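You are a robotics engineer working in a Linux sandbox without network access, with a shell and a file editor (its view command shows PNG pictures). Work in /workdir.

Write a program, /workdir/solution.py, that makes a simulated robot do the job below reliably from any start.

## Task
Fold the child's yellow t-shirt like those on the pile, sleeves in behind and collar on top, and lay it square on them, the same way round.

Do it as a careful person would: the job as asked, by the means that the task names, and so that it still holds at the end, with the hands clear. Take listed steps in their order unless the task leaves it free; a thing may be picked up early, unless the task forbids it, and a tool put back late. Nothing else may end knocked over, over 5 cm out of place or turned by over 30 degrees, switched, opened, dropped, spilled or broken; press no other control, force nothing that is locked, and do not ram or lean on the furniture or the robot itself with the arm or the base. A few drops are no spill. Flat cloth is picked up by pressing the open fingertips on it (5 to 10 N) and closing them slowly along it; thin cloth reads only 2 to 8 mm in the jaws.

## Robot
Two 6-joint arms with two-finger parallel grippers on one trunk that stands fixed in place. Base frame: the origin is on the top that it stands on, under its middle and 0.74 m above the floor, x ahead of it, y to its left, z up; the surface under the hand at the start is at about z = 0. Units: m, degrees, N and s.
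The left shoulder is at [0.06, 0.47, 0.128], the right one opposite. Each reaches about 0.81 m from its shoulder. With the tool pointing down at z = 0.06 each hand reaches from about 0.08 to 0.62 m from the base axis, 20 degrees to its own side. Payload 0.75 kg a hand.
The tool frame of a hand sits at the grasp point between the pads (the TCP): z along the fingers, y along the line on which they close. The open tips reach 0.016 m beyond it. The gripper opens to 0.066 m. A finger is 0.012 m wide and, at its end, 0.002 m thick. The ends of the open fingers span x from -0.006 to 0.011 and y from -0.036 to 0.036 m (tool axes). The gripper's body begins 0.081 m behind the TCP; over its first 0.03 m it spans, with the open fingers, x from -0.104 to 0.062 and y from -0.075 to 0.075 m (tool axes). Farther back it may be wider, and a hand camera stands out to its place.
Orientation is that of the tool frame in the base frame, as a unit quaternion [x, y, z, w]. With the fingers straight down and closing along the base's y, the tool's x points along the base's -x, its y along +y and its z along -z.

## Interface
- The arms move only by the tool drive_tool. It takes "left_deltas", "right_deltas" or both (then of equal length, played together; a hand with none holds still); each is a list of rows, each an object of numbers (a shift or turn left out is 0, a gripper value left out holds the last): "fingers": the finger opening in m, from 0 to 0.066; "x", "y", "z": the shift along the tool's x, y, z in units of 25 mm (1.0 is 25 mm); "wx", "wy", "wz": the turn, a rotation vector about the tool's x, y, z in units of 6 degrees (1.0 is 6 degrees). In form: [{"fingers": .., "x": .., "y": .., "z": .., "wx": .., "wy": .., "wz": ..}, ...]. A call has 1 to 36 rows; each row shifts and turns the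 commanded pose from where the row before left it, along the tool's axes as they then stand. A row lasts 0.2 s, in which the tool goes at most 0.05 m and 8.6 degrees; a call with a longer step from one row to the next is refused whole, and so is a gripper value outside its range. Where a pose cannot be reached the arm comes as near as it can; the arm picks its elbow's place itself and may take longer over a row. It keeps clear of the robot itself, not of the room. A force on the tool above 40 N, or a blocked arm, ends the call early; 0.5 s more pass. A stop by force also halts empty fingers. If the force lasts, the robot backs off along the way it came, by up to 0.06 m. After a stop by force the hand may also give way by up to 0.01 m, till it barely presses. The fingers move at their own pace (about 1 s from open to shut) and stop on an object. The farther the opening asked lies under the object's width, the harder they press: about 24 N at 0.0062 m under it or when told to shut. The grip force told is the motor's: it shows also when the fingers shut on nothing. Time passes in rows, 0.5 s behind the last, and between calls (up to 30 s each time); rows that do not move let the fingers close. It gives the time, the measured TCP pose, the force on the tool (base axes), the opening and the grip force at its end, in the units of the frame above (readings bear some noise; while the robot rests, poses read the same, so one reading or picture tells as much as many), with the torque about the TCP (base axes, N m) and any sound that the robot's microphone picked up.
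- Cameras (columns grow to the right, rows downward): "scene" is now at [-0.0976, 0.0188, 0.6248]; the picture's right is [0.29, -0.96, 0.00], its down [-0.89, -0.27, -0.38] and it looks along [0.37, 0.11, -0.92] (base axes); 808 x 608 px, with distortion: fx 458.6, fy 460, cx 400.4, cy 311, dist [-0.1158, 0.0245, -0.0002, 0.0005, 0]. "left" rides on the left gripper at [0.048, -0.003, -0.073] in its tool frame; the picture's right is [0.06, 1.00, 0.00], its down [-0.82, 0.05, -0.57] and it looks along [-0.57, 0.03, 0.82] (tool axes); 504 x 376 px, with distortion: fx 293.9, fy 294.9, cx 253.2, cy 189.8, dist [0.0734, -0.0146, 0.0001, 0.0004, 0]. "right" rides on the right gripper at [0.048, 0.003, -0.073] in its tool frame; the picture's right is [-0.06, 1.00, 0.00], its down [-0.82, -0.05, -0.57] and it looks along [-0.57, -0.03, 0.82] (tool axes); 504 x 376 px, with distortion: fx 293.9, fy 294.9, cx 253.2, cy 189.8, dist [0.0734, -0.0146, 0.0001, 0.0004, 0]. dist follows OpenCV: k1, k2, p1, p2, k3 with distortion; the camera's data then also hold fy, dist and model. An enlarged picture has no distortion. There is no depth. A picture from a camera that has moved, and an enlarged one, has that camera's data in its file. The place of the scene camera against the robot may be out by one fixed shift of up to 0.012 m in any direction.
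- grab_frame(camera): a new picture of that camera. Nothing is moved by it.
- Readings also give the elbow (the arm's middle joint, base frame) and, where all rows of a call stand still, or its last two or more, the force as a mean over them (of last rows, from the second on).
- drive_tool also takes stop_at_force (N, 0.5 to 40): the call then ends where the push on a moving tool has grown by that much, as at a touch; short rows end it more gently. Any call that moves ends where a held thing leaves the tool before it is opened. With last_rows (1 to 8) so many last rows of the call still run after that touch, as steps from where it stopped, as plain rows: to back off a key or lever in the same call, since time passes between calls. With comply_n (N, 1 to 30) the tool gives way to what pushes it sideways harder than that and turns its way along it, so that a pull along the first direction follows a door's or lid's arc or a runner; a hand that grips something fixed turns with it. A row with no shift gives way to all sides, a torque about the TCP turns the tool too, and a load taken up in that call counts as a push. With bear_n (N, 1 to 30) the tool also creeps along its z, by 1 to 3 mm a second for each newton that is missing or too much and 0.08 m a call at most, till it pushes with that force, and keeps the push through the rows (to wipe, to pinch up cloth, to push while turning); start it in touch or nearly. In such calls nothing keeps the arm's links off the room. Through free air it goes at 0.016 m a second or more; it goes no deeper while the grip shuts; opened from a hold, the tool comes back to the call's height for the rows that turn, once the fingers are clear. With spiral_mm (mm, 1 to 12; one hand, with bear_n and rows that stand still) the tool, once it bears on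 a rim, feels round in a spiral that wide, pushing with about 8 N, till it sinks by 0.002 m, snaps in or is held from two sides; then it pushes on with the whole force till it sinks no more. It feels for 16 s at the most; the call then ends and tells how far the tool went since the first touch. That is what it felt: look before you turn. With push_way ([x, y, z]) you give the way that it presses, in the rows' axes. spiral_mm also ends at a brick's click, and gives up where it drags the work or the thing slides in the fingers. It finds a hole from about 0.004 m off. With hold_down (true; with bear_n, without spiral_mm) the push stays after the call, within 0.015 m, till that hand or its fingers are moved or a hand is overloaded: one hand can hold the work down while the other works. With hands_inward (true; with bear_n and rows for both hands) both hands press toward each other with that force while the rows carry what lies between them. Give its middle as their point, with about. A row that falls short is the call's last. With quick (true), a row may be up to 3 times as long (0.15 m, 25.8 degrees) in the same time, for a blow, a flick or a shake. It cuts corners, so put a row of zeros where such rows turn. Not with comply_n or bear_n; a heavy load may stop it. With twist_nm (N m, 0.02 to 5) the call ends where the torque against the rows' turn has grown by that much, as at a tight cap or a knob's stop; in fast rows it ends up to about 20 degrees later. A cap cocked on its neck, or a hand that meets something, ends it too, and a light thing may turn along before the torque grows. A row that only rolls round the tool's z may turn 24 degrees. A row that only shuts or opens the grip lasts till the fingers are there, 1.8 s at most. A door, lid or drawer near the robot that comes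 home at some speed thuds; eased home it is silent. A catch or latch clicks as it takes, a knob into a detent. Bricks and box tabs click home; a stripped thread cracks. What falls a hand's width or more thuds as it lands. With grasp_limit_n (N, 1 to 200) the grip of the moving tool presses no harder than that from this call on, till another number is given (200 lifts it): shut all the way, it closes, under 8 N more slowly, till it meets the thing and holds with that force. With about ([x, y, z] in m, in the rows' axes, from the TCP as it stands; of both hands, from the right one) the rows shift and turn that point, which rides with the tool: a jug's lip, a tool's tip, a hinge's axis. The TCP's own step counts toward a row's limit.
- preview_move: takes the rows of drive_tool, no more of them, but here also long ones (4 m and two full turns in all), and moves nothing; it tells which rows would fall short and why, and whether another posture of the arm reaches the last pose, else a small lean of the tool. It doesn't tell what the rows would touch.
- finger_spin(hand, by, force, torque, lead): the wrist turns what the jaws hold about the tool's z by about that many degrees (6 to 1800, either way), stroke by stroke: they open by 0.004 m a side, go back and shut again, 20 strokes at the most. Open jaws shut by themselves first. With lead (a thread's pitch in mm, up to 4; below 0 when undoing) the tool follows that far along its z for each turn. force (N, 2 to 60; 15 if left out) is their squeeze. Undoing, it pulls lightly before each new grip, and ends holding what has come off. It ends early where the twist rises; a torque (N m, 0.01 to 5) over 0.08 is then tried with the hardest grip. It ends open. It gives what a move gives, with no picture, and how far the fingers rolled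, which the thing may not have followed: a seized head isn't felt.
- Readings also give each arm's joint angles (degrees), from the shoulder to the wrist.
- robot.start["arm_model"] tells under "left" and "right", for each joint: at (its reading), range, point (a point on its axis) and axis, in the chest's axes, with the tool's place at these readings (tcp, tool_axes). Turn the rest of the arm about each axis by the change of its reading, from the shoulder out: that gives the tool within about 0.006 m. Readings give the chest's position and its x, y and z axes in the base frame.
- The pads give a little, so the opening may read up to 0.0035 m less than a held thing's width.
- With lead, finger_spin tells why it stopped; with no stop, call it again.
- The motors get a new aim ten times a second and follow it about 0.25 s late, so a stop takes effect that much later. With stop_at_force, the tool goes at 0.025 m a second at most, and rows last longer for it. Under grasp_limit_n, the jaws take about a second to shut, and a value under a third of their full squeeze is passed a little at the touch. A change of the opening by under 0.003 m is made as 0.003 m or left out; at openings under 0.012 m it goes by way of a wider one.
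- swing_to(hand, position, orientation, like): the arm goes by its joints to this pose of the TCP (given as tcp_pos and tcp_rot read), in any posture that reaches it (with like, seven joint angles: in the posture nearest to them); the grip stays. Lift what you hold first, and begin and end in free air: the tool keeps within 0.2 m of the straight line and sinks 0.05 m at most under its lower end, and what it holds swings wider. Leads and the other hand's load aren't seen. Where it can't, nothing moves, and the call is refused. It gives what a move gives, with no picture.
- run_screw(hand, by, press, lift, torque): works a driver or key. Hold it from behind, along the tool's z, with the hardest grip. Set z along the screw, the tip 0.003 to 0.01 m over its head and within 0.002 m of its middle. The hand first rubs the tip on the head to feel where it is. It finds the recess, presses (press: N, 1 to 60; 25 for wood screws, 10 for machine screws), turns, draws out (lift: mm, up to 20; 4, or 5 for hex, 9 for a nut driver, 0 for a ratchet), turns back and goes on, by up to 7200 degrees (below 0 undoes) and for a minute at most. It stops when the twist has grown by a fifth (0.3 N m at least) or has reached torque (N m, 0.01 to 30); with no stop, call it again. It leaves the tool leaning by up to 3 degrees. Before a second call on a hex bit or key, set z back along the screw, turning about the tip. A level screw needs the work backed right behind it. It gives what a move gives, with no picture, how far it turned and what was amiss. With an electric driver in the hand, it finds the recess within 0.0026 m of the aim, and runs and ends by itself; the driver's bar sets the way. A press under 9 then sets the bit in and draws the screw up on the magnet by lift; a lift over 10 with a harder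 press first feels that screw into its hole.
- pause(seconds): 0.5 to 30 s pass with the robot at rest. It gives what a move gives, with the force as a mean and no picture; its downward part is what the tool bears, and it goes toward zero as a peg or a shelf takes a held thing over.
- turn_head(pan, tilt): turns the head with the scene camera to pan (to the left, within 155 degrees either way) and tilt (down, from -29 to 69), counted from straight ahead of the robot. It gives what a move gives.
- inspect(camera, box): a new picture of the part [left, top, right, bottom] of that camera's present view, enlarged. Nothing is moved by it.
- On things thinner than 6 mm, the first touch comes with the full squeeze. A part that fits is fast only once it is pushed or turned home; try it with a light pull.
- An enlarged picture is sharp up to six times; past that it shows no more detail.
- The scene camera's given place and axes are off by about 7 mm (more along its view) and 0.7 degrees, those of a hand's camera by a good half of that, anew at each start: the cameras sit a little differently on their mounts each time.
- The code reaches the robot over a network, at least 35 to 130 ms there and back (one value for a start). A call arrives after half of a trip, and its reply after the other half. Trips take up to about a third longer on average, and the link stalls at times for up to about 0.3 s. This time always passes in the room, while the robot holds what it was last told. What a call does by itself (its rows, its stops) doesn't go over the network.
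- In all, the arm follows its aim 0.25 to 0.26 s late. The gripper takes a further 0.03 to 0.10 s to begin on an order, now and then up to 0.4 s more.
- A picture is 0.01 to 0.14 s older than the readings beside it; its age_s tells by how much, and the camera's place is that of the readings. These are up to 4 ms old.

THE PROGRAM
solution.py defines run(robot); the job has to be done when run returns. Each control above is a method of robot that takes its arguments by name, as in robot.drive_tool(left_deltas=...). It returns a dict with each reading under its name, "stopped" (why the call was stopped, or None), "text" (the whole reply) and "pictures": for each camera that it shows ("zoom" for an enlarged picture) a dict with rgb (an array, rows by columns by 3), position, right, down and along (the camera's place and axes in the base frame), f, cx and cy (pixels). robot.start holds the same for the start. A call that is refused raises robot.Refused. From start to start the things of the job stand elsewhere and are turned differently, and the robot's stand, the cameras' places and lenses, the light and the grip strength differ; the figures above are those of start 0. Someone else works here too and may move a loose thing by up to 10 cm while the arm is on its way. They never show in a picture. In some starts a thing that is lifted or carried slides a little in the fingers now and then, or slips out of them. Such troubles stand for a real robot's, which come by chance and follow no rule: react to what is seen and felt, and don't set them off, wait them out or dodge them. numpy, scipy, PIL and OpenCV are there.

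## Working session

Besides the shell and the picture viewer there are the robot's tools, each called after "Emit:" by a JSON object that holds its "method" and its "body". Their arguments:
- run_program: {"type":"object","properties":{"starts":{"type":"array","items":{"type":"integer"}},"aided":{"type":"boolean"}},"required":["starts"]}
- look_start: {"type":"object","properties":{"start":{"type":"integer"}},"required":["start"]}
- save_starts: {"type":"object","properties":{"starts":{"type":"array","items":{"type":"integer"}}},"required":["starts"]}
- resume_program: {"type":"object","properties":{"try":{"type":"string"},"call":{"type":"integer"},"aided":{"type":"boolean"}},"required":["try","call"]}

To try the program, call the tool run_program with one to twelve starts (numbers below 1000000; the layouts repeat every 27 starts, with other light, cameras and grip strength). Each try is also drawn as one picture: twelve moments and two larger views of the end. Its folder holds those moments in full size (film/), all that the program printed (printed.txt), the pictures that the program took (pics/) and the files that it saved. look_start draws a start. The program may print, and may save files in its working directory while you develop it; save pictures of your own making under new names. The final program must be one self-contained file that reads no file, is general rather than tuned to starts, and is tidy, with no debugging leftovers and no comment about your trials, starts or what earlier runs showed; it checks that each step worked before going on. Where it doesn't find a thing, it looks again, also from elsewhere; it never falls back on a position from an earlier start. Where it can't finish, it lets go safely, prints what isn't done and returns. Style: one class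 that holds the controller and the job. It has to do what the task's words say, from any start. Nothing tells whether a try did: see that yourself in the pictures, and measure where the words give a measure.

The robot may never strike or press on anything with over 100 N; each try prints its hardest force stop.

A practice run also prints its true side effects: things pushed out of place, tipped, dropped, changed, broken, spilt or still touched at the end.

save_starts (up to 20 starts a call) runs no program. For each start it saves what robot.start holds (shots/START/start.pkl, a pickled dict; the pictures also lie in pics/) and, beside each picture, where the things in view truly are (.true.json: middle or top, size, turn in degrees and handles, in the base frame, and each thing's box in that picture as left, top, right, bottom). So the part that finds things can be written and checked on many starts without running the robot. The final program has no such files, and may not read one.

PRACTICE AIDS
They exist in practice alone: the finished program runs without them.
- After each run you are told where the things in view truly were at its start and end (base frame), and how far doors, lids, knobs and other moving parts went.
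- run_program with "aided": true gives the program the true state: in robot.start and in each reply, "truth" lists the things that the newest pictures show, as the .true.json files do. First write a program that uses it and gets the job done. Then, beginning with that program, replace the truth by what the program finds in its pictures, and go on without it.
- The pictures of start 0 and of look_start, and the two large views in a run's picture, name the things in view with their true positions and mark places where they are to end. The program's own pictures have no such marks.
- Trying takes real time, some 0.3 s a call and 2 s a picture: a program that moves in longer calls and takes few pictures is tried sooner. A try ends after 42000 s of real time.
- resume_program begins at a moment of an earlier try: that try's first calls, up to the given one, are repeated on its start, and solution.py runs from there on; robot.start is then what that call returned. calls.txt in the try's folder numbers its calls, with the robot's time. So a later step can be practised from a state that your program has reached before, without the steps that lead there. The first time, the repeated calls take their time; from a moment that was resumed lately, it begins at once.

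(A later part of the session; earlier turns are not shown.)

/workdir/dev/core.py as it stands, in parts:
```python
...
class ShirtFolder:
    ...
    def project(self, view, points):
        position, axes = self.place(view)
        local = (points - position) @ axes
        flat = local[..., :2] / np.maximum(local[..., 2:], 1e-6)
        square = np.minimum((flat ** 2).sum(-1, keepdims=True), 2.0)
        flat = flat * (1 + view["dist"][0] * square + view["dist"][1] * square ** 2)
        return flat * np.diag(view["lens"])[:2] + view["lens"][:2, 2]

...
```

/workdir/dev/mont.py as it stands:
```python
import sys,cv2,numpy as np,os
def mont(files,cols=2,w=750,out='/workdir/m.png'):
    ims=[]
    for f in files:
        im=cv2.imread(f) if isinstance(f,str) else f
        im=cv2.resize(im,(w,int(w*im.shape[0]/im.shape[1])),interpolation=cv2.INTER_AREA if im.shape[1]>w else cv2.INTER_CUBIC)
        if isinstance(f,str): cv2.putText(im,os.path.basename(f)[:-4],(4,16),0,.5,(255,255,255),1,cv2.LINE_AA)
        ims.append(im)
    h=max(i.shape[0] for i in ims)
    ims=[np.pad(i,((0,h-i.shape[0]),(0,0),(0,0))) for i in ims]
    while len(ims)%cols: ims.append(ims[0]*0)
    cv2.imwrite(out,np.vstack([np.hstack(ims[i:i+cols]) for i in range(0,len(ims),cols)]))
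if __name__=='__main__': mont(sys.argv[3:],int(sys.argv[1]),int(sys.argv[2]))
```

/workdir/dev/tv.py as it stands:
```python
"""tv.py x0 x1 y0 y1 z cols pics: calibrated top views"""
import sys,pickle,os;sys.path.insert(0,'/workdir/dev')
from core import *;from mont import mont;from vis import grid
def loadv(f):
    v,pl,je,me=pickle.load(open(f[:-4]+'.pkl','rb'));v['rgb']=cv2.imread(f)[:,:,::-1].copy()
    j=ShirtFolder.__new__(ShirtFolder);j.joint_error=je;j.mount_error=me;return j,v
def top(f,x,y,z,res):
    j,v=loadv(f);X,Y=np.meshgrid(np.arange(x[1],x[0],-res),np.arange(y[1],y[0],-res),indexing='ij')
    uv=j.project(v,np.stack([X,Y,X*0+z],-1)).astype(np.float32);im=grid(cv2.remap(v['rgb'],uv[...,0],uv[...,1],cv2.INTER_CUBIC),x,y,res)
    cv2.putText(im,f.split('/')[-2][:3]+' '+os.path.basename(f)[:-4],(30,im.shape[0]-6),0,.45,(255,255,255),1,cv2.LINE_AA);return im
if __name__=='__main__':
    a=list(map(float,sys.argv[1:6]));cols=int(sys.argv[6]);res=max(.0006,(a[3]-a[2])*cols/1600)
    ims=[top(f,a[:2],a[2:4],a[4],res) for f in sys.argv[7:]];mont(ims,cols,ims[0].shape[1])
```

Emit:
{"method": "run_program", "body": {"starts": [0,1,2,3,4,5,6,7,8,9,10,11], "aided": true}}

```text
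start 0: the program ran to its end; ended at 193 s after 143 calls; force stops 0; side effects: none; picture: runs/015_start0/film.png
truly, at the start (base frame, m): yellow t-shirt middle [0.241, 0.02, 0.002], its own corners (two of the hem, then the upper outer ends) [[0.424, 0.155, 0.002], [0.423, -0.114, 0.005], [0.154, -0.189, 0.003], [0.154, 0.229, 0.003]], the middle of its top edge [0.081, 0.02, 0.002], 100% lying open; folded pink t-shirt middle [0.295, 0.366, 0.03], turned 113.0 degrees; folded teal t-shirt middle [0.295, 0.369, 0.01], turned 110.0 degrees
truly, at the end (base frame, m): yellow t-shirt middle [0.299, 0.382, 0.055], its own corners (two of the hem, then the upper outer ends) [[0.228, 0.289, 0.041], [0.204, 0.402, 0.049], [0.306, 0.352, 0.055], [0.291, 0.405, 0.052]], the middle of its top edge [0.229, 0.337, 0.051], 28% lying open; folded pink t-shirt middle [0.295, 0.366, 0.03], turned 113.0 degrees; folded teal t-shirt middle [0.295, 0.369, 0.01], turned 110.0 degrees
The shirt lies folded on the pile.

start 1: the program ran to its end; ended at 185 s after 142 calls; force stops 0; side effects: none; picture: runs/015_start1/film.png
truly, at the start (base frame, m): yellow t-shirt middle [0.241, 0.02, 0.002], its own corners (two of the hem, then the upper outer ends) [[0.424, 0.155, 0.002], [0.423, -0.114, 0.005], [0.154, -0.189, 0.003], [0.154, 0.229, 0.003]], the middle of its top edge [0.081, 0.02, 0.002], 100% lying open; folded pink t-shirt middle [0.255, 0.354, 0.03], turned 64.0 degrees; folded teal t-shirt middle [0.262, 0.362, 0.01], turned 62.0 degrees
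truly, at the end (base frame, m): yellow t-shirt middle [0.256, 0.353, 0.059], its own corners (two of the hem, then the upper outer ends) [[0.169, 0.366, 0.048], [0.202, 0.393, 0.042], [0.177, 0.431, 0.021], [0.304, 0.376, 0.057]], the middle of its top edge [0.213, 0.401, 0.055], 26% lying open; folded pink t-shirt middle [0.255, 0.354, 0.03], turned 64.0 degrees; folded teal t-shirt middle [0.262, 0.362, 0.01], turned 62.0 degrees
The shirt lies folded on the pile.

start 2: the program ran to its end; ended at 221 s after 163 calls; force stops 0; side effects: none; picture: runs/015_start2/film.png
truly, at the start (base frame, m): yellow t-shirt middle [0.241, 0.02, 0.002], its own corners (two of the hem, then the upper outer ends) [[0.423, 0.155, 0.002], [0.424, -0.114, 0.005], [0.154, -0.189, 0.003], [0.153, 0.229, 0.003]], the middle of its top edge [0.081, 0.02, 0.002], 100% lying open; folded pink t-shirt middle [0.312, 0.305, 0.03], turned 93.0 degrees; folded teal t-shirt middle [0.313, 0.313, 0.01], turned 91.0 degrees
truly, at the end (base frame, m): yellow t-shirt middle [0.323, 0.3, 0.058], its own corners (two of the hem, then the upper outer ends) [[0.231, 0.267, 0.042], [0.239, 0.345, 0.043], [0.213, 0.31, 0.036], [0.349, 0.337, 0.053]], the middle of its top edge [0.271, 0.301, 0.059], 28% lying open; folded pink t-shirt middle [0.312, 0.305, 0.03], turned 93.0 degrees; folded teal t-shirt middle [0.313, 0.313, 0.01], turned 91.0 degrees
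Stopped: the fingers got no hold of the cloth. Not done: laying it square on the pile.

start 3: the program ran to its end; ended at 200 s after 144 calls; force stops 0; side effects: none; picture: runs/015_start3/film.png
truly, at the start (base frame, m): yellow t-shirt middle [0.241, 0.02, 0.002], its own corners (two of the hem, then the upper outer ends) [[0.424, 0.155, 0.002], [0.423, -0.114, 0.005], [0.154, -0.189, 0.003], [0.154, 0.229, 0.003]], the middle of its top edge [0.081, 0.02, 0.002], 100% lying open; folded pink t-shirt middle [0.28, 0.391, 0.03], turned 115.0 degrees; folded teal t-shirt middle [0.279, 0.394, 0.01], turned 112.0 degrees
truly, at the end (base frame, m): yellow t-shirt middle [0.3, 0.395, 0.057], its own corners (two of the hem, then the upper outer ends) [[0.234, 0.33, 0.042], [0.219, 0.391, 0.042], [0.171, 0.399, 0.041], [0.312, 0.444, 0.062]], the middle of its top edge [0.251, 0.366, 0.064], 30% lying open; folded pink t-shirt middle [0.28, 0.391, 0.03], turned 115.0 degrees; folded teal t-shirt middle [0.279, 0.394, 0.01], turned 112.0 degrees
The shirt lies folded on the pile.

start 4: the program ran to its end; ended at 190 s after 142 calls; force stops 0; side effects: none; picture: runs/015_start4/film.png
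truly, at the start (base frame, m): yellow t-shirt middle [0.241, 0.02, 0.002], its own corners (two of the hem, then the upper outer ends) [[0.423, 0.155, 0.002], [0.424, -0.114, 0.005], [0.154, -0.189, 0.003], [0.153, 0.229, 0.003]], the middle of its top edge [0.081, 0.02, 0.002], 100% lying open; folded pink t-shirt middle [0.275, 0.416, 0.03], turned 65.0 degrees; folded teal t-shirt middle [0.282, 0.425, 0.01], turned 62.0 degrees
truly, at the end (base frame, m): yellow t-shirt middle [0.274, 0.407, 0.058], its own corners (two of the hem, then the upper outer ends) [[0.186, 0.418, 0.042], [0.24, 0.486, 0.05], [0.193, 0.485, 0.019], [0.306, 0.427, 0.057]], the middle of its top edge [0.216, 0.431, 0.055], 28% lying open; folded pink t-shirt middle [0.275, 0.416, 0.03], turned 65.0 degrees; folded teal t-shirt middle [0.282, 0.425, 0.01], turned 62.0 degrees
The shirt lies folded on the pile.

start 5: the program ran to its end; ended at 196 s after 144 calls; force stops 0; side effects: none; picture: runs/015_start5/film.png
truly, at the start (base frame, m): yellow t-shirt middle [0.241, 0.02, 0.002], its own corners (two of the hem, then the upper outer ends) [[0.424, 0.155, 0.002], [0.423, -0.114, 0.005], [0.154, -0.189, 0.003], [0.154, 0.229, 0.003]], the middle of its top edge [0.081, 0.02, 0.002], 100% lying open; folded pink t-shirt middle [0.247, 0.363, 0.03], turned 126.0 degrees; folded teal t-shirt middle [0.246, 0.374, 0.01], turned 123.0 degrees
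truly, at the end (base frame, m): yellow t-shirt middle [0.256, 0.365, 0.057], its own corners (two of the hem, then the upper outer ends) [[0.185, 0.292, 0.045], [0.17, 0.359, 0.047], [0.159, 0.317, 0.033], [0.26, 0.412, 0.046]], the middle of its top edge [0.206, 0.333, 0.059], 29% lying open; folded pink t-shirt middle [0.247, 0.363, 0.03], turned 126.0 degrees; folded teal t-shirt middle [0.246, 0.374, 0.01], turned 123.0 degrees
The shirt lies folded on the pile.

start 6: the program ran to its end; ended at 205 s after 146 calls; force stops 0; side effects: none; picture: runs/015_start6/film.png
truly, at the start (base frame, m): yellow t-shirt middle [0.241, 0.02, 0.002], its own corners (two of the hem, then the upper outer ends) [[0.423, 0.155, 0.002], [0.424, -0.114, 0.005], [0.154, -0.189, 0.003], [0.153, 0.229, 0.003]], the middle of its top edge [0.081, 0.02, 0.002], 100% lying open; folded pink t-shirt middle [0.298, 0.396, 0.03], turned 106.0 degrees; folded teal t-shirt middle [0.298, 0.399, 0.01], turned 103.0 degrees
truly, at the end (base frame, m): yellow t-shirt middle [0.314, 0.397, 0.057], its own corners (two of the hem, then the upper outer ends) [[0.252, 0.335, 0.042], [0.209, 0.447, 0.042], [0.201, 0.398, 0.043], [0.31, 0.401, 0.046]], the middle of its top edge [0.254, 0.404, 0.051], 29% lying open; folded pink t-shirt middle [0.298, 0.396, 0.03], turned 106.0 degrees; folded teal t-shirt middle [0.298, 0.399, 0.01], turned 103.0 degrees
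The shirt lies folded on the pile.

start 7: the program ran to its end; ended at 209 s after 144 calls; force stops 0; side effects: none; picture: runs/015_start7/film.png
truly, at the start (base frame, m): yellow t-shirt middle [0.241, 0.02, 0.002], its own corners (two of the hem, then the upper outer ends) [[0.423, 0.155, 0.002], [0.424, -0.114, 0.005], [0.154, -0.189, 0.003], [0.153, 0.229, 0.003]], the middle of its top edge [0.081, 0.02, 0.002], 100% lying open; folded pink t-shirt middle [0.306, 0.344, 0.03], turned 112.0 degrees; folded teal t-shirt middle [0.306, 0.347, 0.01], turned 109.0 degrees
truly, at the end (base frame, m): yellow t-shirt middle [0.33, 0.351, 0.055], its own corners (two of the hem, then the upper outer ends) [[0.224, 0.298, 0.05], [0.235, 0.357, 0.044], [0.352, 0.318, 0.059], [0.325, 0.386, 0.052]], the middle of its top edge [0.278, 0.304, 0.06], 27% lying open; folded pink t-shirt middle [0.307, 0.344, 0.03], turned 112.0 degrees; folded teal t-shirt middle [0.306, 0.347, 0.01], turned 109.0 degrees
The shirt lies folded on the pile.

start 8: the program ran to its end; ended at 206 s after 154 calls; force stops 0; side effects: child tee is still touched; picture: runs/015_start8/film.png
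truly, at the start (base frame, m): yellow t-shirt middle [0.241, 0.02, 0.002], its own corners (two of the hem, then the upper outer ends) [[0.424, 0.155, 0.002], [0.423, -0.114, 0.005], [0.154, -0.189, 0.003], [0.154, 0.229, 0.003]], the middle of its top edge [0.081, 0.02, 0.002], 100% lying open; folded pink t-shirt middle [0.237, 0.358, 0.03], turned 66.0 degrees; folded teal t-shirt middle [0.244, 0.368, 0.01], turned 64.0 degrees
truly, at the end (base frame, m): yellow t-shirt middle [0.235, 0.365, 0.059], its own corners (two of the hem, then the upper outer ends) [[0.133, 0.375, 0.044], [0.188, 0.451, 0.038], [0.162, 0.393, 0.063], [0.28, 0.383, 0.055]], the middle of its top edge [0.181, 0.391, 0.067], 27% lying open; folded pink t-shirt middle [0.238, 0.358, 0.03], turned 66.0 degrees; folded teal t-shirt middle [0.245, 0.368, 0.01], turned 64.0 degrees
The shirt lies folded on the pile.

start 9: the program ran to its end; ended at 183 s after 140 calls; force stops 0; side effects: none; picture: runs/015_start9/film.png
truly, at the start (base frame, m): yellow t-shirt middle [0.241, 0.02, 0.002], its own corners (two of the hem, then the upper outer ends) [[0.424, 0.155, 0.002], [0.423, -0.114, 0.005], [0.154, -0.189, 0.003], [0.154, 0.229, 0.003]], the middle of its top edge [0.081, 0.02, 0.002], 100% lying open; folded pink t-shirt middle [0.264, 0.353, 0.03], turned 60.0 degrees; folded teal t-shirt middle [0.272, 0.359, 0.01], turned 58.0 degrees
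truly, at the end (base frame, m): yellow t-shirt middle [0.267, 0.344, 0.057], its own corners (two of the hem, then the upper outer ends) [[0.181, 0.364, 0.046], [0.225, 0.423, 0.042], [0.175, 0.401, 0.031], [0.313, 0.368, 0.048]], the middle of its top edge [0.213, 0.384, 0.053], 28% lying open; folded pink t-shirt middle [0.264, 0.353, 0.03], turned 60.0 degrees; folded teal t-shirt middle [0.272, 0.359, 0.01], turned 58.0 degrees
The shirt lies folded on the pile.

start 10: the program ran to its end; ended at 191 s after 138 calls; force stops 0; side effects: none; picture: runs/015_start10/film.png
truly, at the start (base frame, m): yellow t-shirt middle [0.241, 0.02, 0.002], its own corners (two of the hem, then the upper outer ends) [[0.424, 0.155, 0.002], [0.423, -0.114, 0.005], [0.154, -0.189, 0.003], [0.154, 0.229, 0.003]], the middle of its top edge [0.081, 0.02, 0.002], 100% lying open; folded pink t-shirt middle [0.279, 0.386, 0.03], turned 71.0 degrees; folded teal t-shirt middle [0.285, 0.399, 0.01], turned 68.0 degrees
truly, at the end (base frame, m): yellow t-shirt middle [0.284, 0.378, 0.058], its own corners (two of the hem, then the upper outer ends) [[0.191, 0.393, 0.045], [0.24, 0.458, 0.042], [0.184, 0.426, 0.033], [0.332, 0.4, 0.05]], the middle of its top edge [0.237, 0.4, 0.053], 28% lying open; folded pink t-shirt middle [0.279, 0.386, 0.03], turned 71.0 degrees; folded teal t-shirt middle [0.285, 0.399, 0.01], turned 68.0 degrees
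The shirt lies folded on the pile.

start 11: the program ran to its end; ended at 194 s after 142 calls; force stops 0; side effects: none; picture: runs/015_start11/film.png
truly, at the start (base frame, m): yellow t-shirt middle [0.241, 0.02, 0.002], its own corners (two of the hem, then the upper outer ends) [[0.423, 0.155, 0.002], [0.424, -0.114, 0.005], [0.154, -0.189, 0.003], [0.153, 0.229, 0.003]], the middle of its top edge [0.081, 0.02, 0.002], 100% lying open; folded pink t-shirt middle [0.259, 0.346, 0.03], turned 111.0 degrees; folded teal t-shirt middle [0.259, 0.35, 0.01], turned 108.0 degrees
truly, at the end (base frame, m): yellow t-shirt middle [0.277, 0.359, 0.055], its own corners (two of the hem, then the upper outer ends) [[0.189, 0.279, 0.041], [0.178, 0.381, 0.053], [0.29, 0.334, 0.061], [0.262, 0.389, 0.05]], the middle of its top edge [0.206, 0.318, 0.058], 28% lying open; folded pink t-shirt middle [0.259, 0.346, 0.03], turned 111.0 degrees; folded teal t-shirt middle [0.259, 0.35, 0.01], turned 108.0 degrees
The shirt lies folded on the pile.
```

```bash
cd /workdir; ls runs/015_start0 | grep png | tr '\n' ' '; F=""; for s in 0 1 2 3 4 5 6 7 8 9 10 11; do f=$(ls runs/015_start$s/p*evaluate_z.png 2>/dev/null | tail -1); [ -z "$f" ] && f=$(ls runs/015_start$s/p*lay_packet_z.png | tail -1); F="$F $f"; done; python3 dev/mont.py 4 400 $F
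```

```text
film.png p01_sight_s.png p02_sight_z.png p03_calibrate_z.png p04_calibrate_l.png p05_calibrate_l.png p06_calibrate_l.png p07_calibrate_l.png p08_calibrate_l.png p09_calibrate_l.png p10_calibrate_l.png p11_calibrate_r.png p12_calibrate_r.png p13_calibrate_r.png p14_calibrate_r.png p15_calibrate_r.png p16_calibrate_r.png p17_calibrate_r.png p18_calibrate_s.png p19_survey_s.png p20_survey_z.png p21_measure_pile_z.png p22_measure_pile_l.png p23_fold_side_s.png p24_fold_side_z.png p25_touch_down_s.png p26_fold_side_s.png p27_fold_side_z.png p28_fold_side_s.png p29_fold_side_z.png p30_touch_down_s.png p31_fold_side_s.png p32_fold_side_z.png p33_fold_in_half_s.png p34_fold_in_half_z.png p35_touch_down_s.png p36_fold_in_half_s.png p37_fold_in_half_z.png p38_stack_s.png p39_stack_z.png p40_touch_down_s.png p41_bring_over_pile_s.png p42_bring_over_pile_z.png p43_bring_over_pile_s.png p44_lay_packet_z.png p45_lay_packet_z.png p46_evaluate_z.png p47_evaluate_s.png p48_evaluate_l.png p49_evaluate_l.png 
```

View /workdir/m.png

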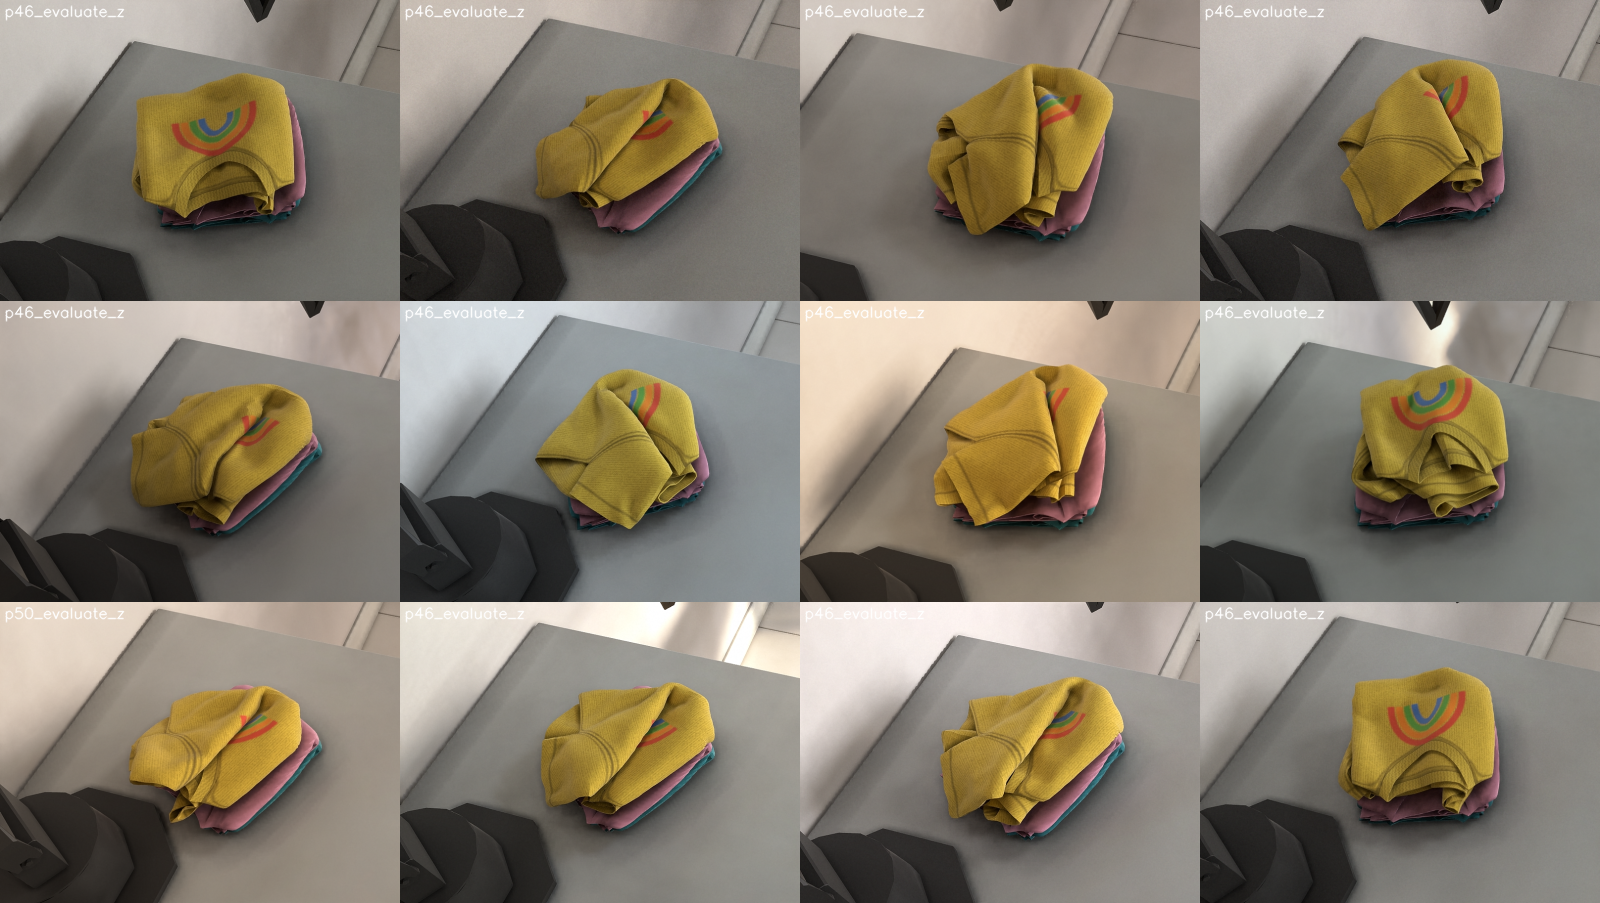

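```bash
cd /workdir; cat > dev/crop.py <<'EOF'
"""crop.py cols width x y z half pics: crops of scene pictures round a point"""
from tv import *
a=sys.argv;cols,w=int(a[1]),int(a[2]);P=np.array(list(map(float,a[3:6])));h=int(a[6]);ims=[]
for f in a[7:]:
    j,v=loadv(f);c=j.project(v,P);k=h*v['lens'][0,0]/459
    M=np.array([[w/2/k,0,w/2-c[0]*w/2/k],[0,w/2/k,w/2-c[1]*w/2/k]]);im=cv2.warpAffine(np.ascontiguousarray(v['rgb'][:,:,::-1]),M,(w,w),flags=cv2.INTER_CUBIC)
    cv2.putText(im,f.split('/')[-2][:3]+'_'+f.split('/')[-2][9:]+' '+os.path.basename(f)[:3],(4,14),0,.5,(255,255,255),1,cv2.LINE_AA);ims.append(im)
mont(ims,cols,w)
EOF
cat dev/mont.py; python3 dev/crop.py 6 270 .25 .07 .17 90 $(for s in 0 1 2 3 4 5 6 7 8 9 10 11; do ls runs/015_start$s/p*bring_over_pile_s.png | head -1; done); cp m.png c.png;  python3 dev/tv.py .04 .45 -.12 .16 .008 6 $(for s in 0 1 2 3 4 5 6 7 8 9 10 11; do ls runs/015_start$s/p*fold_in_half_z.png | head -1; done); grep -h "FOLDED\|MISFIT" runs/015_start{0,1,2,3,4,5,6,7,8,9,10,11}/log.txt | uniq | cut -c1-200 | awk 'NR%4!=0'
```

```text
import sys,cv2,numpy as np,os
def mont(files,cols=2,w=750,out='/workdir/m.png'):
    ims=[]
    for f in files:
        im=cv2.imread(f) if isinstance(f,str) else f
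        im=cv2.resize(im,(w,int(w*im.shape[0]/im.shape[1])),interpolation=cv2.INTER_AREA if im.shape[1]>w else cv2.INTER_CUBIC)
        if isinstance(f,str): cv2.putText(im,os.path.basename(f)[:-4],(4,16),0,.5,(255,255,255),1,cv2.LINE_AA)
        ims.append(im)
    h=max(i.shape[0] for i in ims)
    ims=[np.pad(i,((0,h-i.shape[0]),(0,0),(0,0))) for i in ims]
    while len(ims)%cols: ims.append(ims[0]*0)
    cv2.imwrite(out,np.vstack([np.hstack(ims[i:i+cols]) for i in range(0,len(ims),cols)]))
if __name__=='__main__': mont(sys.argv[3:],int(sys.argv[1]),int(sys.argv[2]))
MISFIT 0.0007
FOLDED length=0.3526 width=0.1731 jut=0.0158 collar=[68 19  0] end=[420  28   0] ang=1.4 L [85 86 85 86 87 89 90] R [-83 -85 -86 -86 -87 -88 -90]
FOLDED length=0.1847 width=0.1714 jut=0.0093 collar=[97 19  0] end=[282  31   0] ang=3.7 L [88 87 87 86 85 83 84] R [-94 -88 -84 -84 -85 -85 -87]
MISFIT 0.0007
FOLDED length=0.3530 width=0.1692 jut=0.0158 collar=[58 23  0] end=[411  38   0] ang=2.5 L [85 86 82 84 84 86 89] R [-82 -84 -84 -84 -84 -86 -87]
FOLDED length=0.1852 width=0.1788 jut=0.0071 collar=[95  8  0] end=[280  25   0] ang=5.4 L [95 93 91 88 86 88 86] R [-78 -96 -94 -91 -88 -85 -77]
MISFIT 0.0007
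FOLDED length=0.3512 width=0.1664 jut=0.0160 collar=[61 15  0] end=[412  32   0] ang=2.8 L [81 82 81 82 85 85 86] R [-79 -81 -82 -83 -85 -85 -85]
FOLDED length=0.1992 width=0.1658 jut=0.0030 collar=[82 10  0] end=[281  18   0] ang=2.1 L [84 85 85 84 83 80 79] R [-85 -82 -85 -84 -82 -79 -77]
FOLDED length=0.2328 width=0.1577 jut=0.0168 collar=[219 347   0] end=[448 309   0] ang=-9.3 L [44 77 91 93 80 65 52] R [-68 -77 -86 -83 -77 -72 -58]
FOLDED length=0.2326 width=0.1576 jut=0.0173 collar=[219 347   0] end=[448 309   0] ang=-9.4 L [43 77 91 93 80 65 50] R [-67 -77 -86 -83 -77 -72 -59]
MISFIT 0.0008
FOLDED length=0.1889 width=0.1686 jut=0.0059 collar=[90 11  0] end=[277  38   0] ang=8.3 L [83 86 87 85 83 83 80] R [-90 -86 -84 -82 -83 -84 -85]
FOLDED length=0.1888 width=0.1686 jut=0.0059 collar=[90 11  0] end=[277  38   0] ang=8.3 L [83 86 87 85 83 83 80] R [-90 -86 -84 -82 -83 -84 -85]
MISFIT 0.0006
FOLDED length=0.1831 width=0.1767 jut=0.0056 collar=[100  11   0] end=[282  29   0] ang=5.7 L [92 92 89 87 86 86 86] R [-94 -92 -87 -87 -87 -87 -86]
FOLDED length=0.1821 width=0.1765 jut=0.0058 collar=[101  11   0] end=[282  30   0] ang=5.8 L [92 91 89 87 86 86 85] R [-94 -92 -86 -87 -87 -87 -87]
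MISFIT 0.0006
FOLDED length=0.1800 width=0.1732 jut=0.0076 collar=[111  -6   0] end=[291   9   0] ang=4.7 L [92 89 88 86 85 84 85] R [-77 -90 -89 -88 -86 -83 -79]
FOLDED length=0.1800 width=0.1732 jut=0.0077 collar=[111  -6   0] end=[291   9   0] ang=4.7 L [92 89 88 86 85 84 85] R [-77 -90 -89 -88 -86 -83 -79]
MISFIT 0.0006
FOLDED length=0.1888 width=0.1659 jut=0.0048 collar=[97 12  0] end=[285  24   0] ang=3.7 L [84 87 84 82 81 82 81] R [-87 -86 -83 -82 -82 -81 -81]
FOLDED length=0.1887 width=0.1659 jut=0.0048 collar=[97 12  0] end=[285  24   0] ang=3.7 L [84 87 84 82 81 82 81] R [-87 -86 -82 -82 -82 -81 -81]
MISFIT 0.0006
FOLDED length=0.1942 width=0.1644 jut=0.0040 collar=[81  5  0] end=[275  15   0] ang=2.9 L [86 84 84 81 81 80 80] R [-85 -84 -84 -82 -81 -80 -79]
FOLDED length=0.1942 width=0.1643 jut=0.0046 collar=[81  6  0] end=[275  15   0] ang=2.9 L [86 84 83 81 81 80 80] R [-85 -84 -84 -83 -81 -80 -80]
MISFIT 0.0007
FOLDED length=0.1970 width=0.1690 jut=0.0033 collar=[86  5  0] end=[281  29   0] ang=7.0 L [82 85 87 86 84 83 81] R [-87 -85 -84 -84 -84 -84 -83]
FOLDED length=0.1951 width=0.1671 jut=0.0035 collar=[84  6  0] end=[278  29   0] ang=6.9 L [81 84 86 85 84 82 80] R [-86 -84 -83 -83 -84 -83 -82]
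MISFIT 0.0006
FOLDED length=0.1823 width=0.1771 jut=0.0054 collar=[95  7  0] end=[273  47   0] ang=12.7 L [87 92 91 90 86 84 83] R [-94 -92 -89 -88 -87 -86 -86]
FOLDED length=0.1823 width=0.1771 jut=0.0053 collar=[95  7  0] end=[273  47   0] ang=12.7 L [87 92 91 89 86 84 83] R [-94 -92 -89 -88 -87 -86 -86]
MISFIT 0.0006
FOLDED length=0.1954 width=0.1767 jut=0.0070 collar=[82 18  0] end=[277  31   0] ang=3.7 L [87 92 91 88 87 86 85] R [-95 -89 -90 -88 -87 -85 -83]
FOLDED length=0.1962 width=0.1766 jut=0.0062 collar=[82 18  0] end=[278  31   0] ang=3.7 L [87 92 91 88 87 86 85] R [-94 -89 -90 -88 -87 -85 -83]
MISFIT 0.0006
FOLDED length=0.1847 width=0.1667 jut=0.0035 collar=[94 17  0] end=[279  23   0] ang=1.9 L [86 85 83 83 83 81 81] R [-85 -86 -82 -83 -82 -83 -82]
FOLDED length=0.1847 width=0.1667 jut=0.0035 collar=[94 17  0] end=[279  23   0] ang=1.9 L [86 85 83 83 83 81 81] R [-85 -86 -82 -82 -82 -83 -82]
```

View /workdir/c.png

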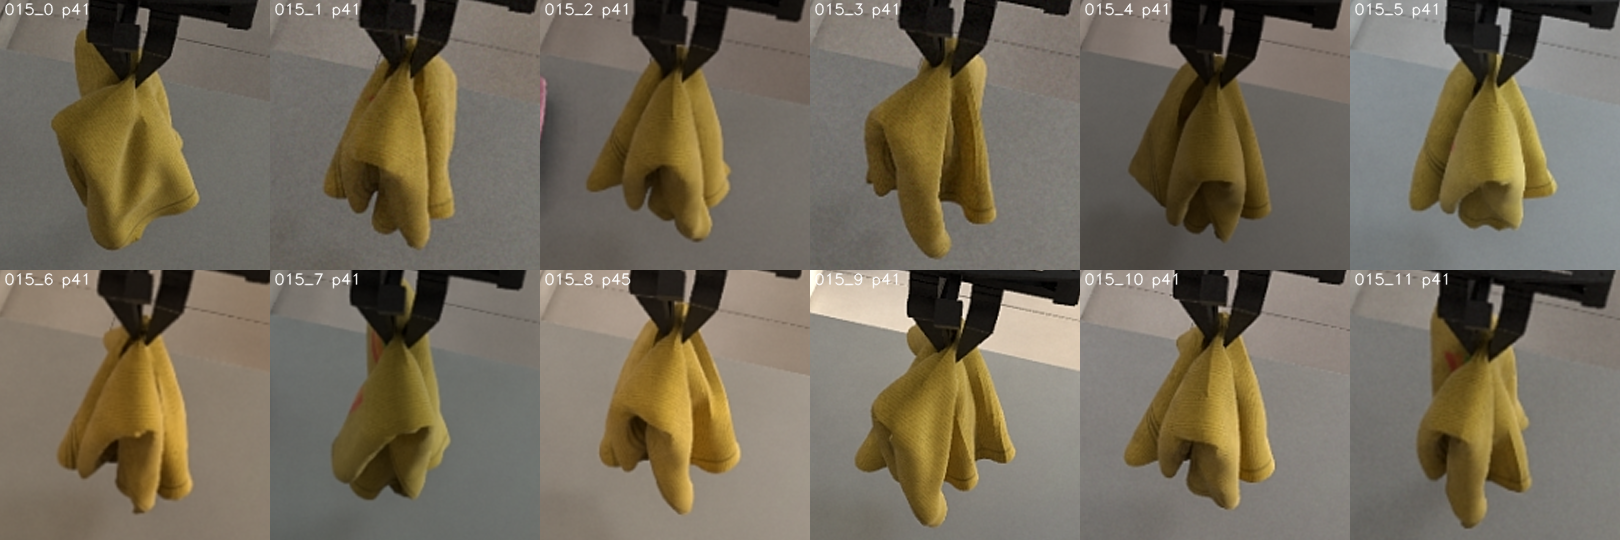

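View /workdir/m.png

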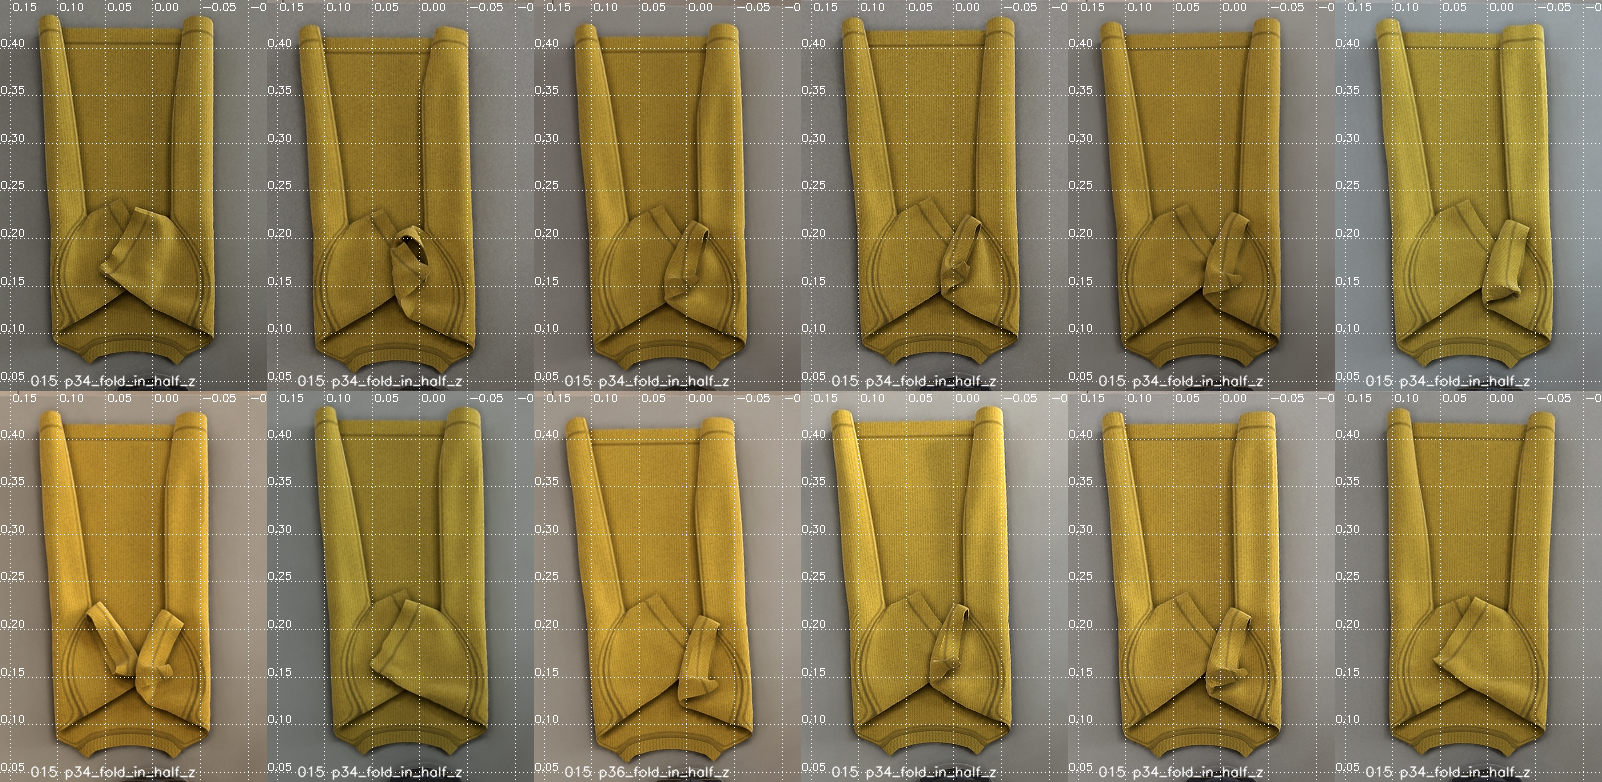

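```bash
cd /workdir; python3 dev/crop.py 6 270 .2 .35 .17 85 $(for s in 0 1 2 3 4 5 6 7 8 9 10 11; do ls runs/015_start$s/p*bring_over_pile_s.png | sed -n 2p; done); cp m.png c.png;  python3 dev/tv.py .05 .32 -.12 .15 .015 6 $(for s in 0 1 2 3 4 5 6 7 8 9 10 11; do ls runs/015_start$s/p*stack_z.png | head -1; done); for s in 0 1 2 3 4 5 6 7 8 9 10 11; do echo $s $(grep " shut" runs/015_start$s/log.txt | sed 's/.* op //' | tr '\n' ' ') $(grep "TRUTH" runs/015_start$s/log.txt | grep yellow| sed "s/.*top_z': \([0-9.]*\).*/\1/" | tr '\n' ' '); done; grep -A4 BACKOUT runs/015_start{2,8}/log.txt | grep -v "^--" | cut -c1-150 | head -20; grep -h -B1 "^Runtime" runs/015_start*/log.txt | cut -c1-150;  grep -n "" runs/015_start1/log.txt | sed -n '/CHECKPOINT one/,/CHECKPOINT two/p' | cut -c1-120
```

```text
0 2.5 3.4 6.7 4.1 5.7 0.023 0.039 0.039 0.08
1 2.2 3.5 6.4 3.8 6.7 0.037 0.037 0.037 0.086
2 3.2 3.2 5.3 3.8 6.3 0.0 File "solution.py", line 258, in shut 0.0 File "solution.py", line 258, in shut 0.038 0.043 0.043 0.086 0.086 0.086
3 3.5 2.9 3.8 3.8 6.7 0.041 0.041 0.041 0.078
4 3.4 2.8 8.7 6.8 7.1 0.033 0.033 0.033 0.086
5 2.7 2.5 3.2 2.9 7.7 0.032 0.034 0.034 0.083
6 2.6 3.1 5.1 3.5 4.0 0.035 0.047 0.047 0.081
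7 3.1 3.1 3.5 3.5 7.0 0.025 0.039 0.039 0.078
8 3.5 3.3 7.3 3.4 7.2 0.032 0.043 0.043 0.043 0.102
9 3.2 2.2 2.8 4.0 6.4 0.041 0.034 0.034 0.084
10 3.2 2.9 2.9 3.2 7.6 0.033 0.038 0.038 0.085
11 3.6 3.1 6.5 2.9 8.2 0.023 0.033 0.033 0.078
runs/015_start2/log.txt:BACKOUT Traceback (most recent call last):
runs/015_start2/log.txt-  File "solution.py", line 178, in follow
runs/015_start2/log.txt-    self.drive({hand: [row[hand] for row in rows[start:start + 36]] for hand in paths})
runs/015_start2/log.txt-    ~~~~~~~~~~^^^^^^^^^^^^^^^^^^^^^^^^^^^^^^^^^^^^^^^^^^^^^^^^^^^^^^^^^^^^^^^^^^^^^^^^^
runs/015_start2/log.txt-  File "solution.py", line 718, in drive
runs/015_start2/log.txt:BACKOUT Traceback (most recent call last):
runs/015_start2/log.txt-  File "solution.py", line 178, in follow
runs/015_start2/log.txt-    self.drive({hand: [row[hand] for row in rows[start:start + 36]] for hand in paths})
runs/015_start2/log.txt-    ~~~~~~~~~~^^^^^^^^^^^^^^^^^^^^^^^^^^^^^^^^^^^^^^^^^^^^^^^^^^^^^^^^^^^^^^^^^^^^^^^^^
runs/015_start2/log.txt-  File "solution.py", line 718, in drive
runs/015_start2/log.txt:BACKOUT Traceback (most recent call last):
runs/015_start2/log.txt-  File "solution.py", line 607, in take_packet
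runs/015_start2/log.txt-    self.shut(["left"])
runs/015_start2/log.txt-    ~~~~~~~~~^^^^^^^^^^
runs/015_start2/log.txt-  File "solution.py", line 258, in shut
runs/015_start2/log.txt:BACKOUT Traceback (most recent call last):
runs/015_start2/log.txt-  File "solution.py", line 607, in take_packet
runs/015_start2/log.txt-    self.shut(["left"])
runs/015_start2/log.txt-    ~~~~~~~~~^^^^^^^^^^
runs/015_start2/log.txt-  File "solution.py", line 258, in shut
    raise RuntimeError(f"the arm stopped short ({self.state['stopped'] or 'out of reach'})")
RuntimeError: the arm stopped short (out of reach)
--
    raise RuntimeError(f"the arm stopped short ({self.state['stopped'] or 'out of reach'})")
RuntimeError: the arm stopped short (out of reach)
--
    raise RuntimeError(f"the arm stopped short ({self.state['stopped'] or 'out of reach'})")
RuntimeError: the arm stopped short (out of reach)
--
    raise RuntimeError(f"the arm stopped short ({self.state['stopped'] or 'out of reach'})")
RuntimeError: the arm stopped short (out of reach)
--
    raise RuntimeError(trouble)
RuntimeError: the fingers got no hold of the cloth
--
    raise RuntimeError(trouble)
RuntimeError: the fingers got no hold of the cloth
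--
    raise RuntimeError(f"the arm stopped short ({self.state['stopped'] or 'out of reach'})")
RuntimeError: the arm stopped short (out of reach)
--
    raise RuntimeError(f"the arm stopped short ({self.state['stopped'] or 'out of reach'})")
RuntimeError: the arm stopped short (out of reach)
--
    raise RuntimeError(f"the arm stopped short ({self.state['stopped'] or 'out of reach'})")
RuntimeError: the arm stopped short (out of reach)
--
    raise RuntimeError(f"the arm stopped short ({self.state['stopped'] or 'out of reach'})")
RuntimeError: the arm stopped short (out of reach)
--
    raise RuntimeError(trouble)
RuntimeError: a side of the shirt still sticks out
--
    raise RuntimeError(f"the arm stopped short ({self.state['stopped'] or 'out of reach'})")
RuntimeError: the arm stopped short (out of reach)
--
    raise RuntimeError(f"the arm stopped short ({self.state['stopped'] or 'out of reach'})")
RuntimeError: the arm stopped short (out of reach)
--
    raise RuntimeError(f"the arm stopped short ({self.state['stopped'] or 'out of reach'})")
RuntimeError: the arm stopped short (out of reach)
33:== CHECKPOINT one call 66
34:   pic p28_fold_side_s
35:   pic p29_fold_side_z
36:#69 touch_dow l t82 r249 [ 155 -172   86] e [ 1  6 -4] F [-1.5, 13.3, 0.0] op 30.1 
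37:#70 touch_dow l t84 r250 [ 156 -176   34] e [ 2  2 -6] F [0.6, -2.4, 2.3] op 30.1 
38:#71 settle l t84 r250 [ 156 -179   38] e [ 2 -1 -2] F [-1.1, 13.1, 0.4] op 30.1 
39:#72 settle l t85 r251 [ 155 -178   38] e [ 1  0 -2] F [0.3, 6.6, -0.6] op 30.1 
40:   pic p30_touch_down_s
41:#74 touch_dow l t87 r264 [ 155 -180    6] e [ 0 -2 10] F [0.2, 0.9, 7.8] op 30.1 
42:#75 shut l t92 r397 [ 156 -181    6] e [ 1 -3 10] F [0.7, 1.7, 8.3] op 3.5 
43:#76 fold_over l t96 r476 [145  -2  34] e [ 5  2 -1] F [1.9, -2.4, 3.4] op 3.5 
44:#77 release l t97 r510 [145  -1  33] e [ 4  2 -2] F [0.7, 0.2, 2.6] op 65.9 
45:   >> left hand out of reach, approached as far as the arm can: row 3 (row 3: the arm can't take that pose from this 
46:#78 fold_over l t99 r539 [146  -3  54] e [0 0 0] F [1.8, 0.2, -2.2] op 65.9 
47:BACKOUT Traceback (most recent call last):
48:  File "solution.py", line 178, in follow
49:    self.drive({hand: [row[hand] for row in rows[start:start + 36]] for hand in paths})
50:    ~~~~~~~~~~^^^^^^^^^^^^^^^^^^^^^^^^^^^^^^^^^^^^^^^^^^^^^^^^^^^^^^^^^^^^^^^^^^^^^^^^^
51:  File "solution.py", line 718, in drive
52:    try: super().drive(rows)
53:         ~~~~~~~~~~~~~^^^^^^
54:  File "solution.py", line 189, in drive
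55:    raise RuntimeError(f"the arm stopped short ({self.state['stopped'] or 'out of reach'})")
56:RuntimeError: the arm stopped short (out of reach)
57:
58:#79 release l t100 r541 [145  -3  54] e [0 0 0] F [1.2, -0.1, -0.9] op 30.1 
59:#80 back_out l t102 r542 [145  -7 159] e [-1 -4 15] F [1.6, -0.3, -5.0] op 30.1 
60:== CHECKPOINT one call 81
61:   pic p31_fold_side_s
62:   pic p32_fold_side_z
63:== CHECKPOINT two call 83
```

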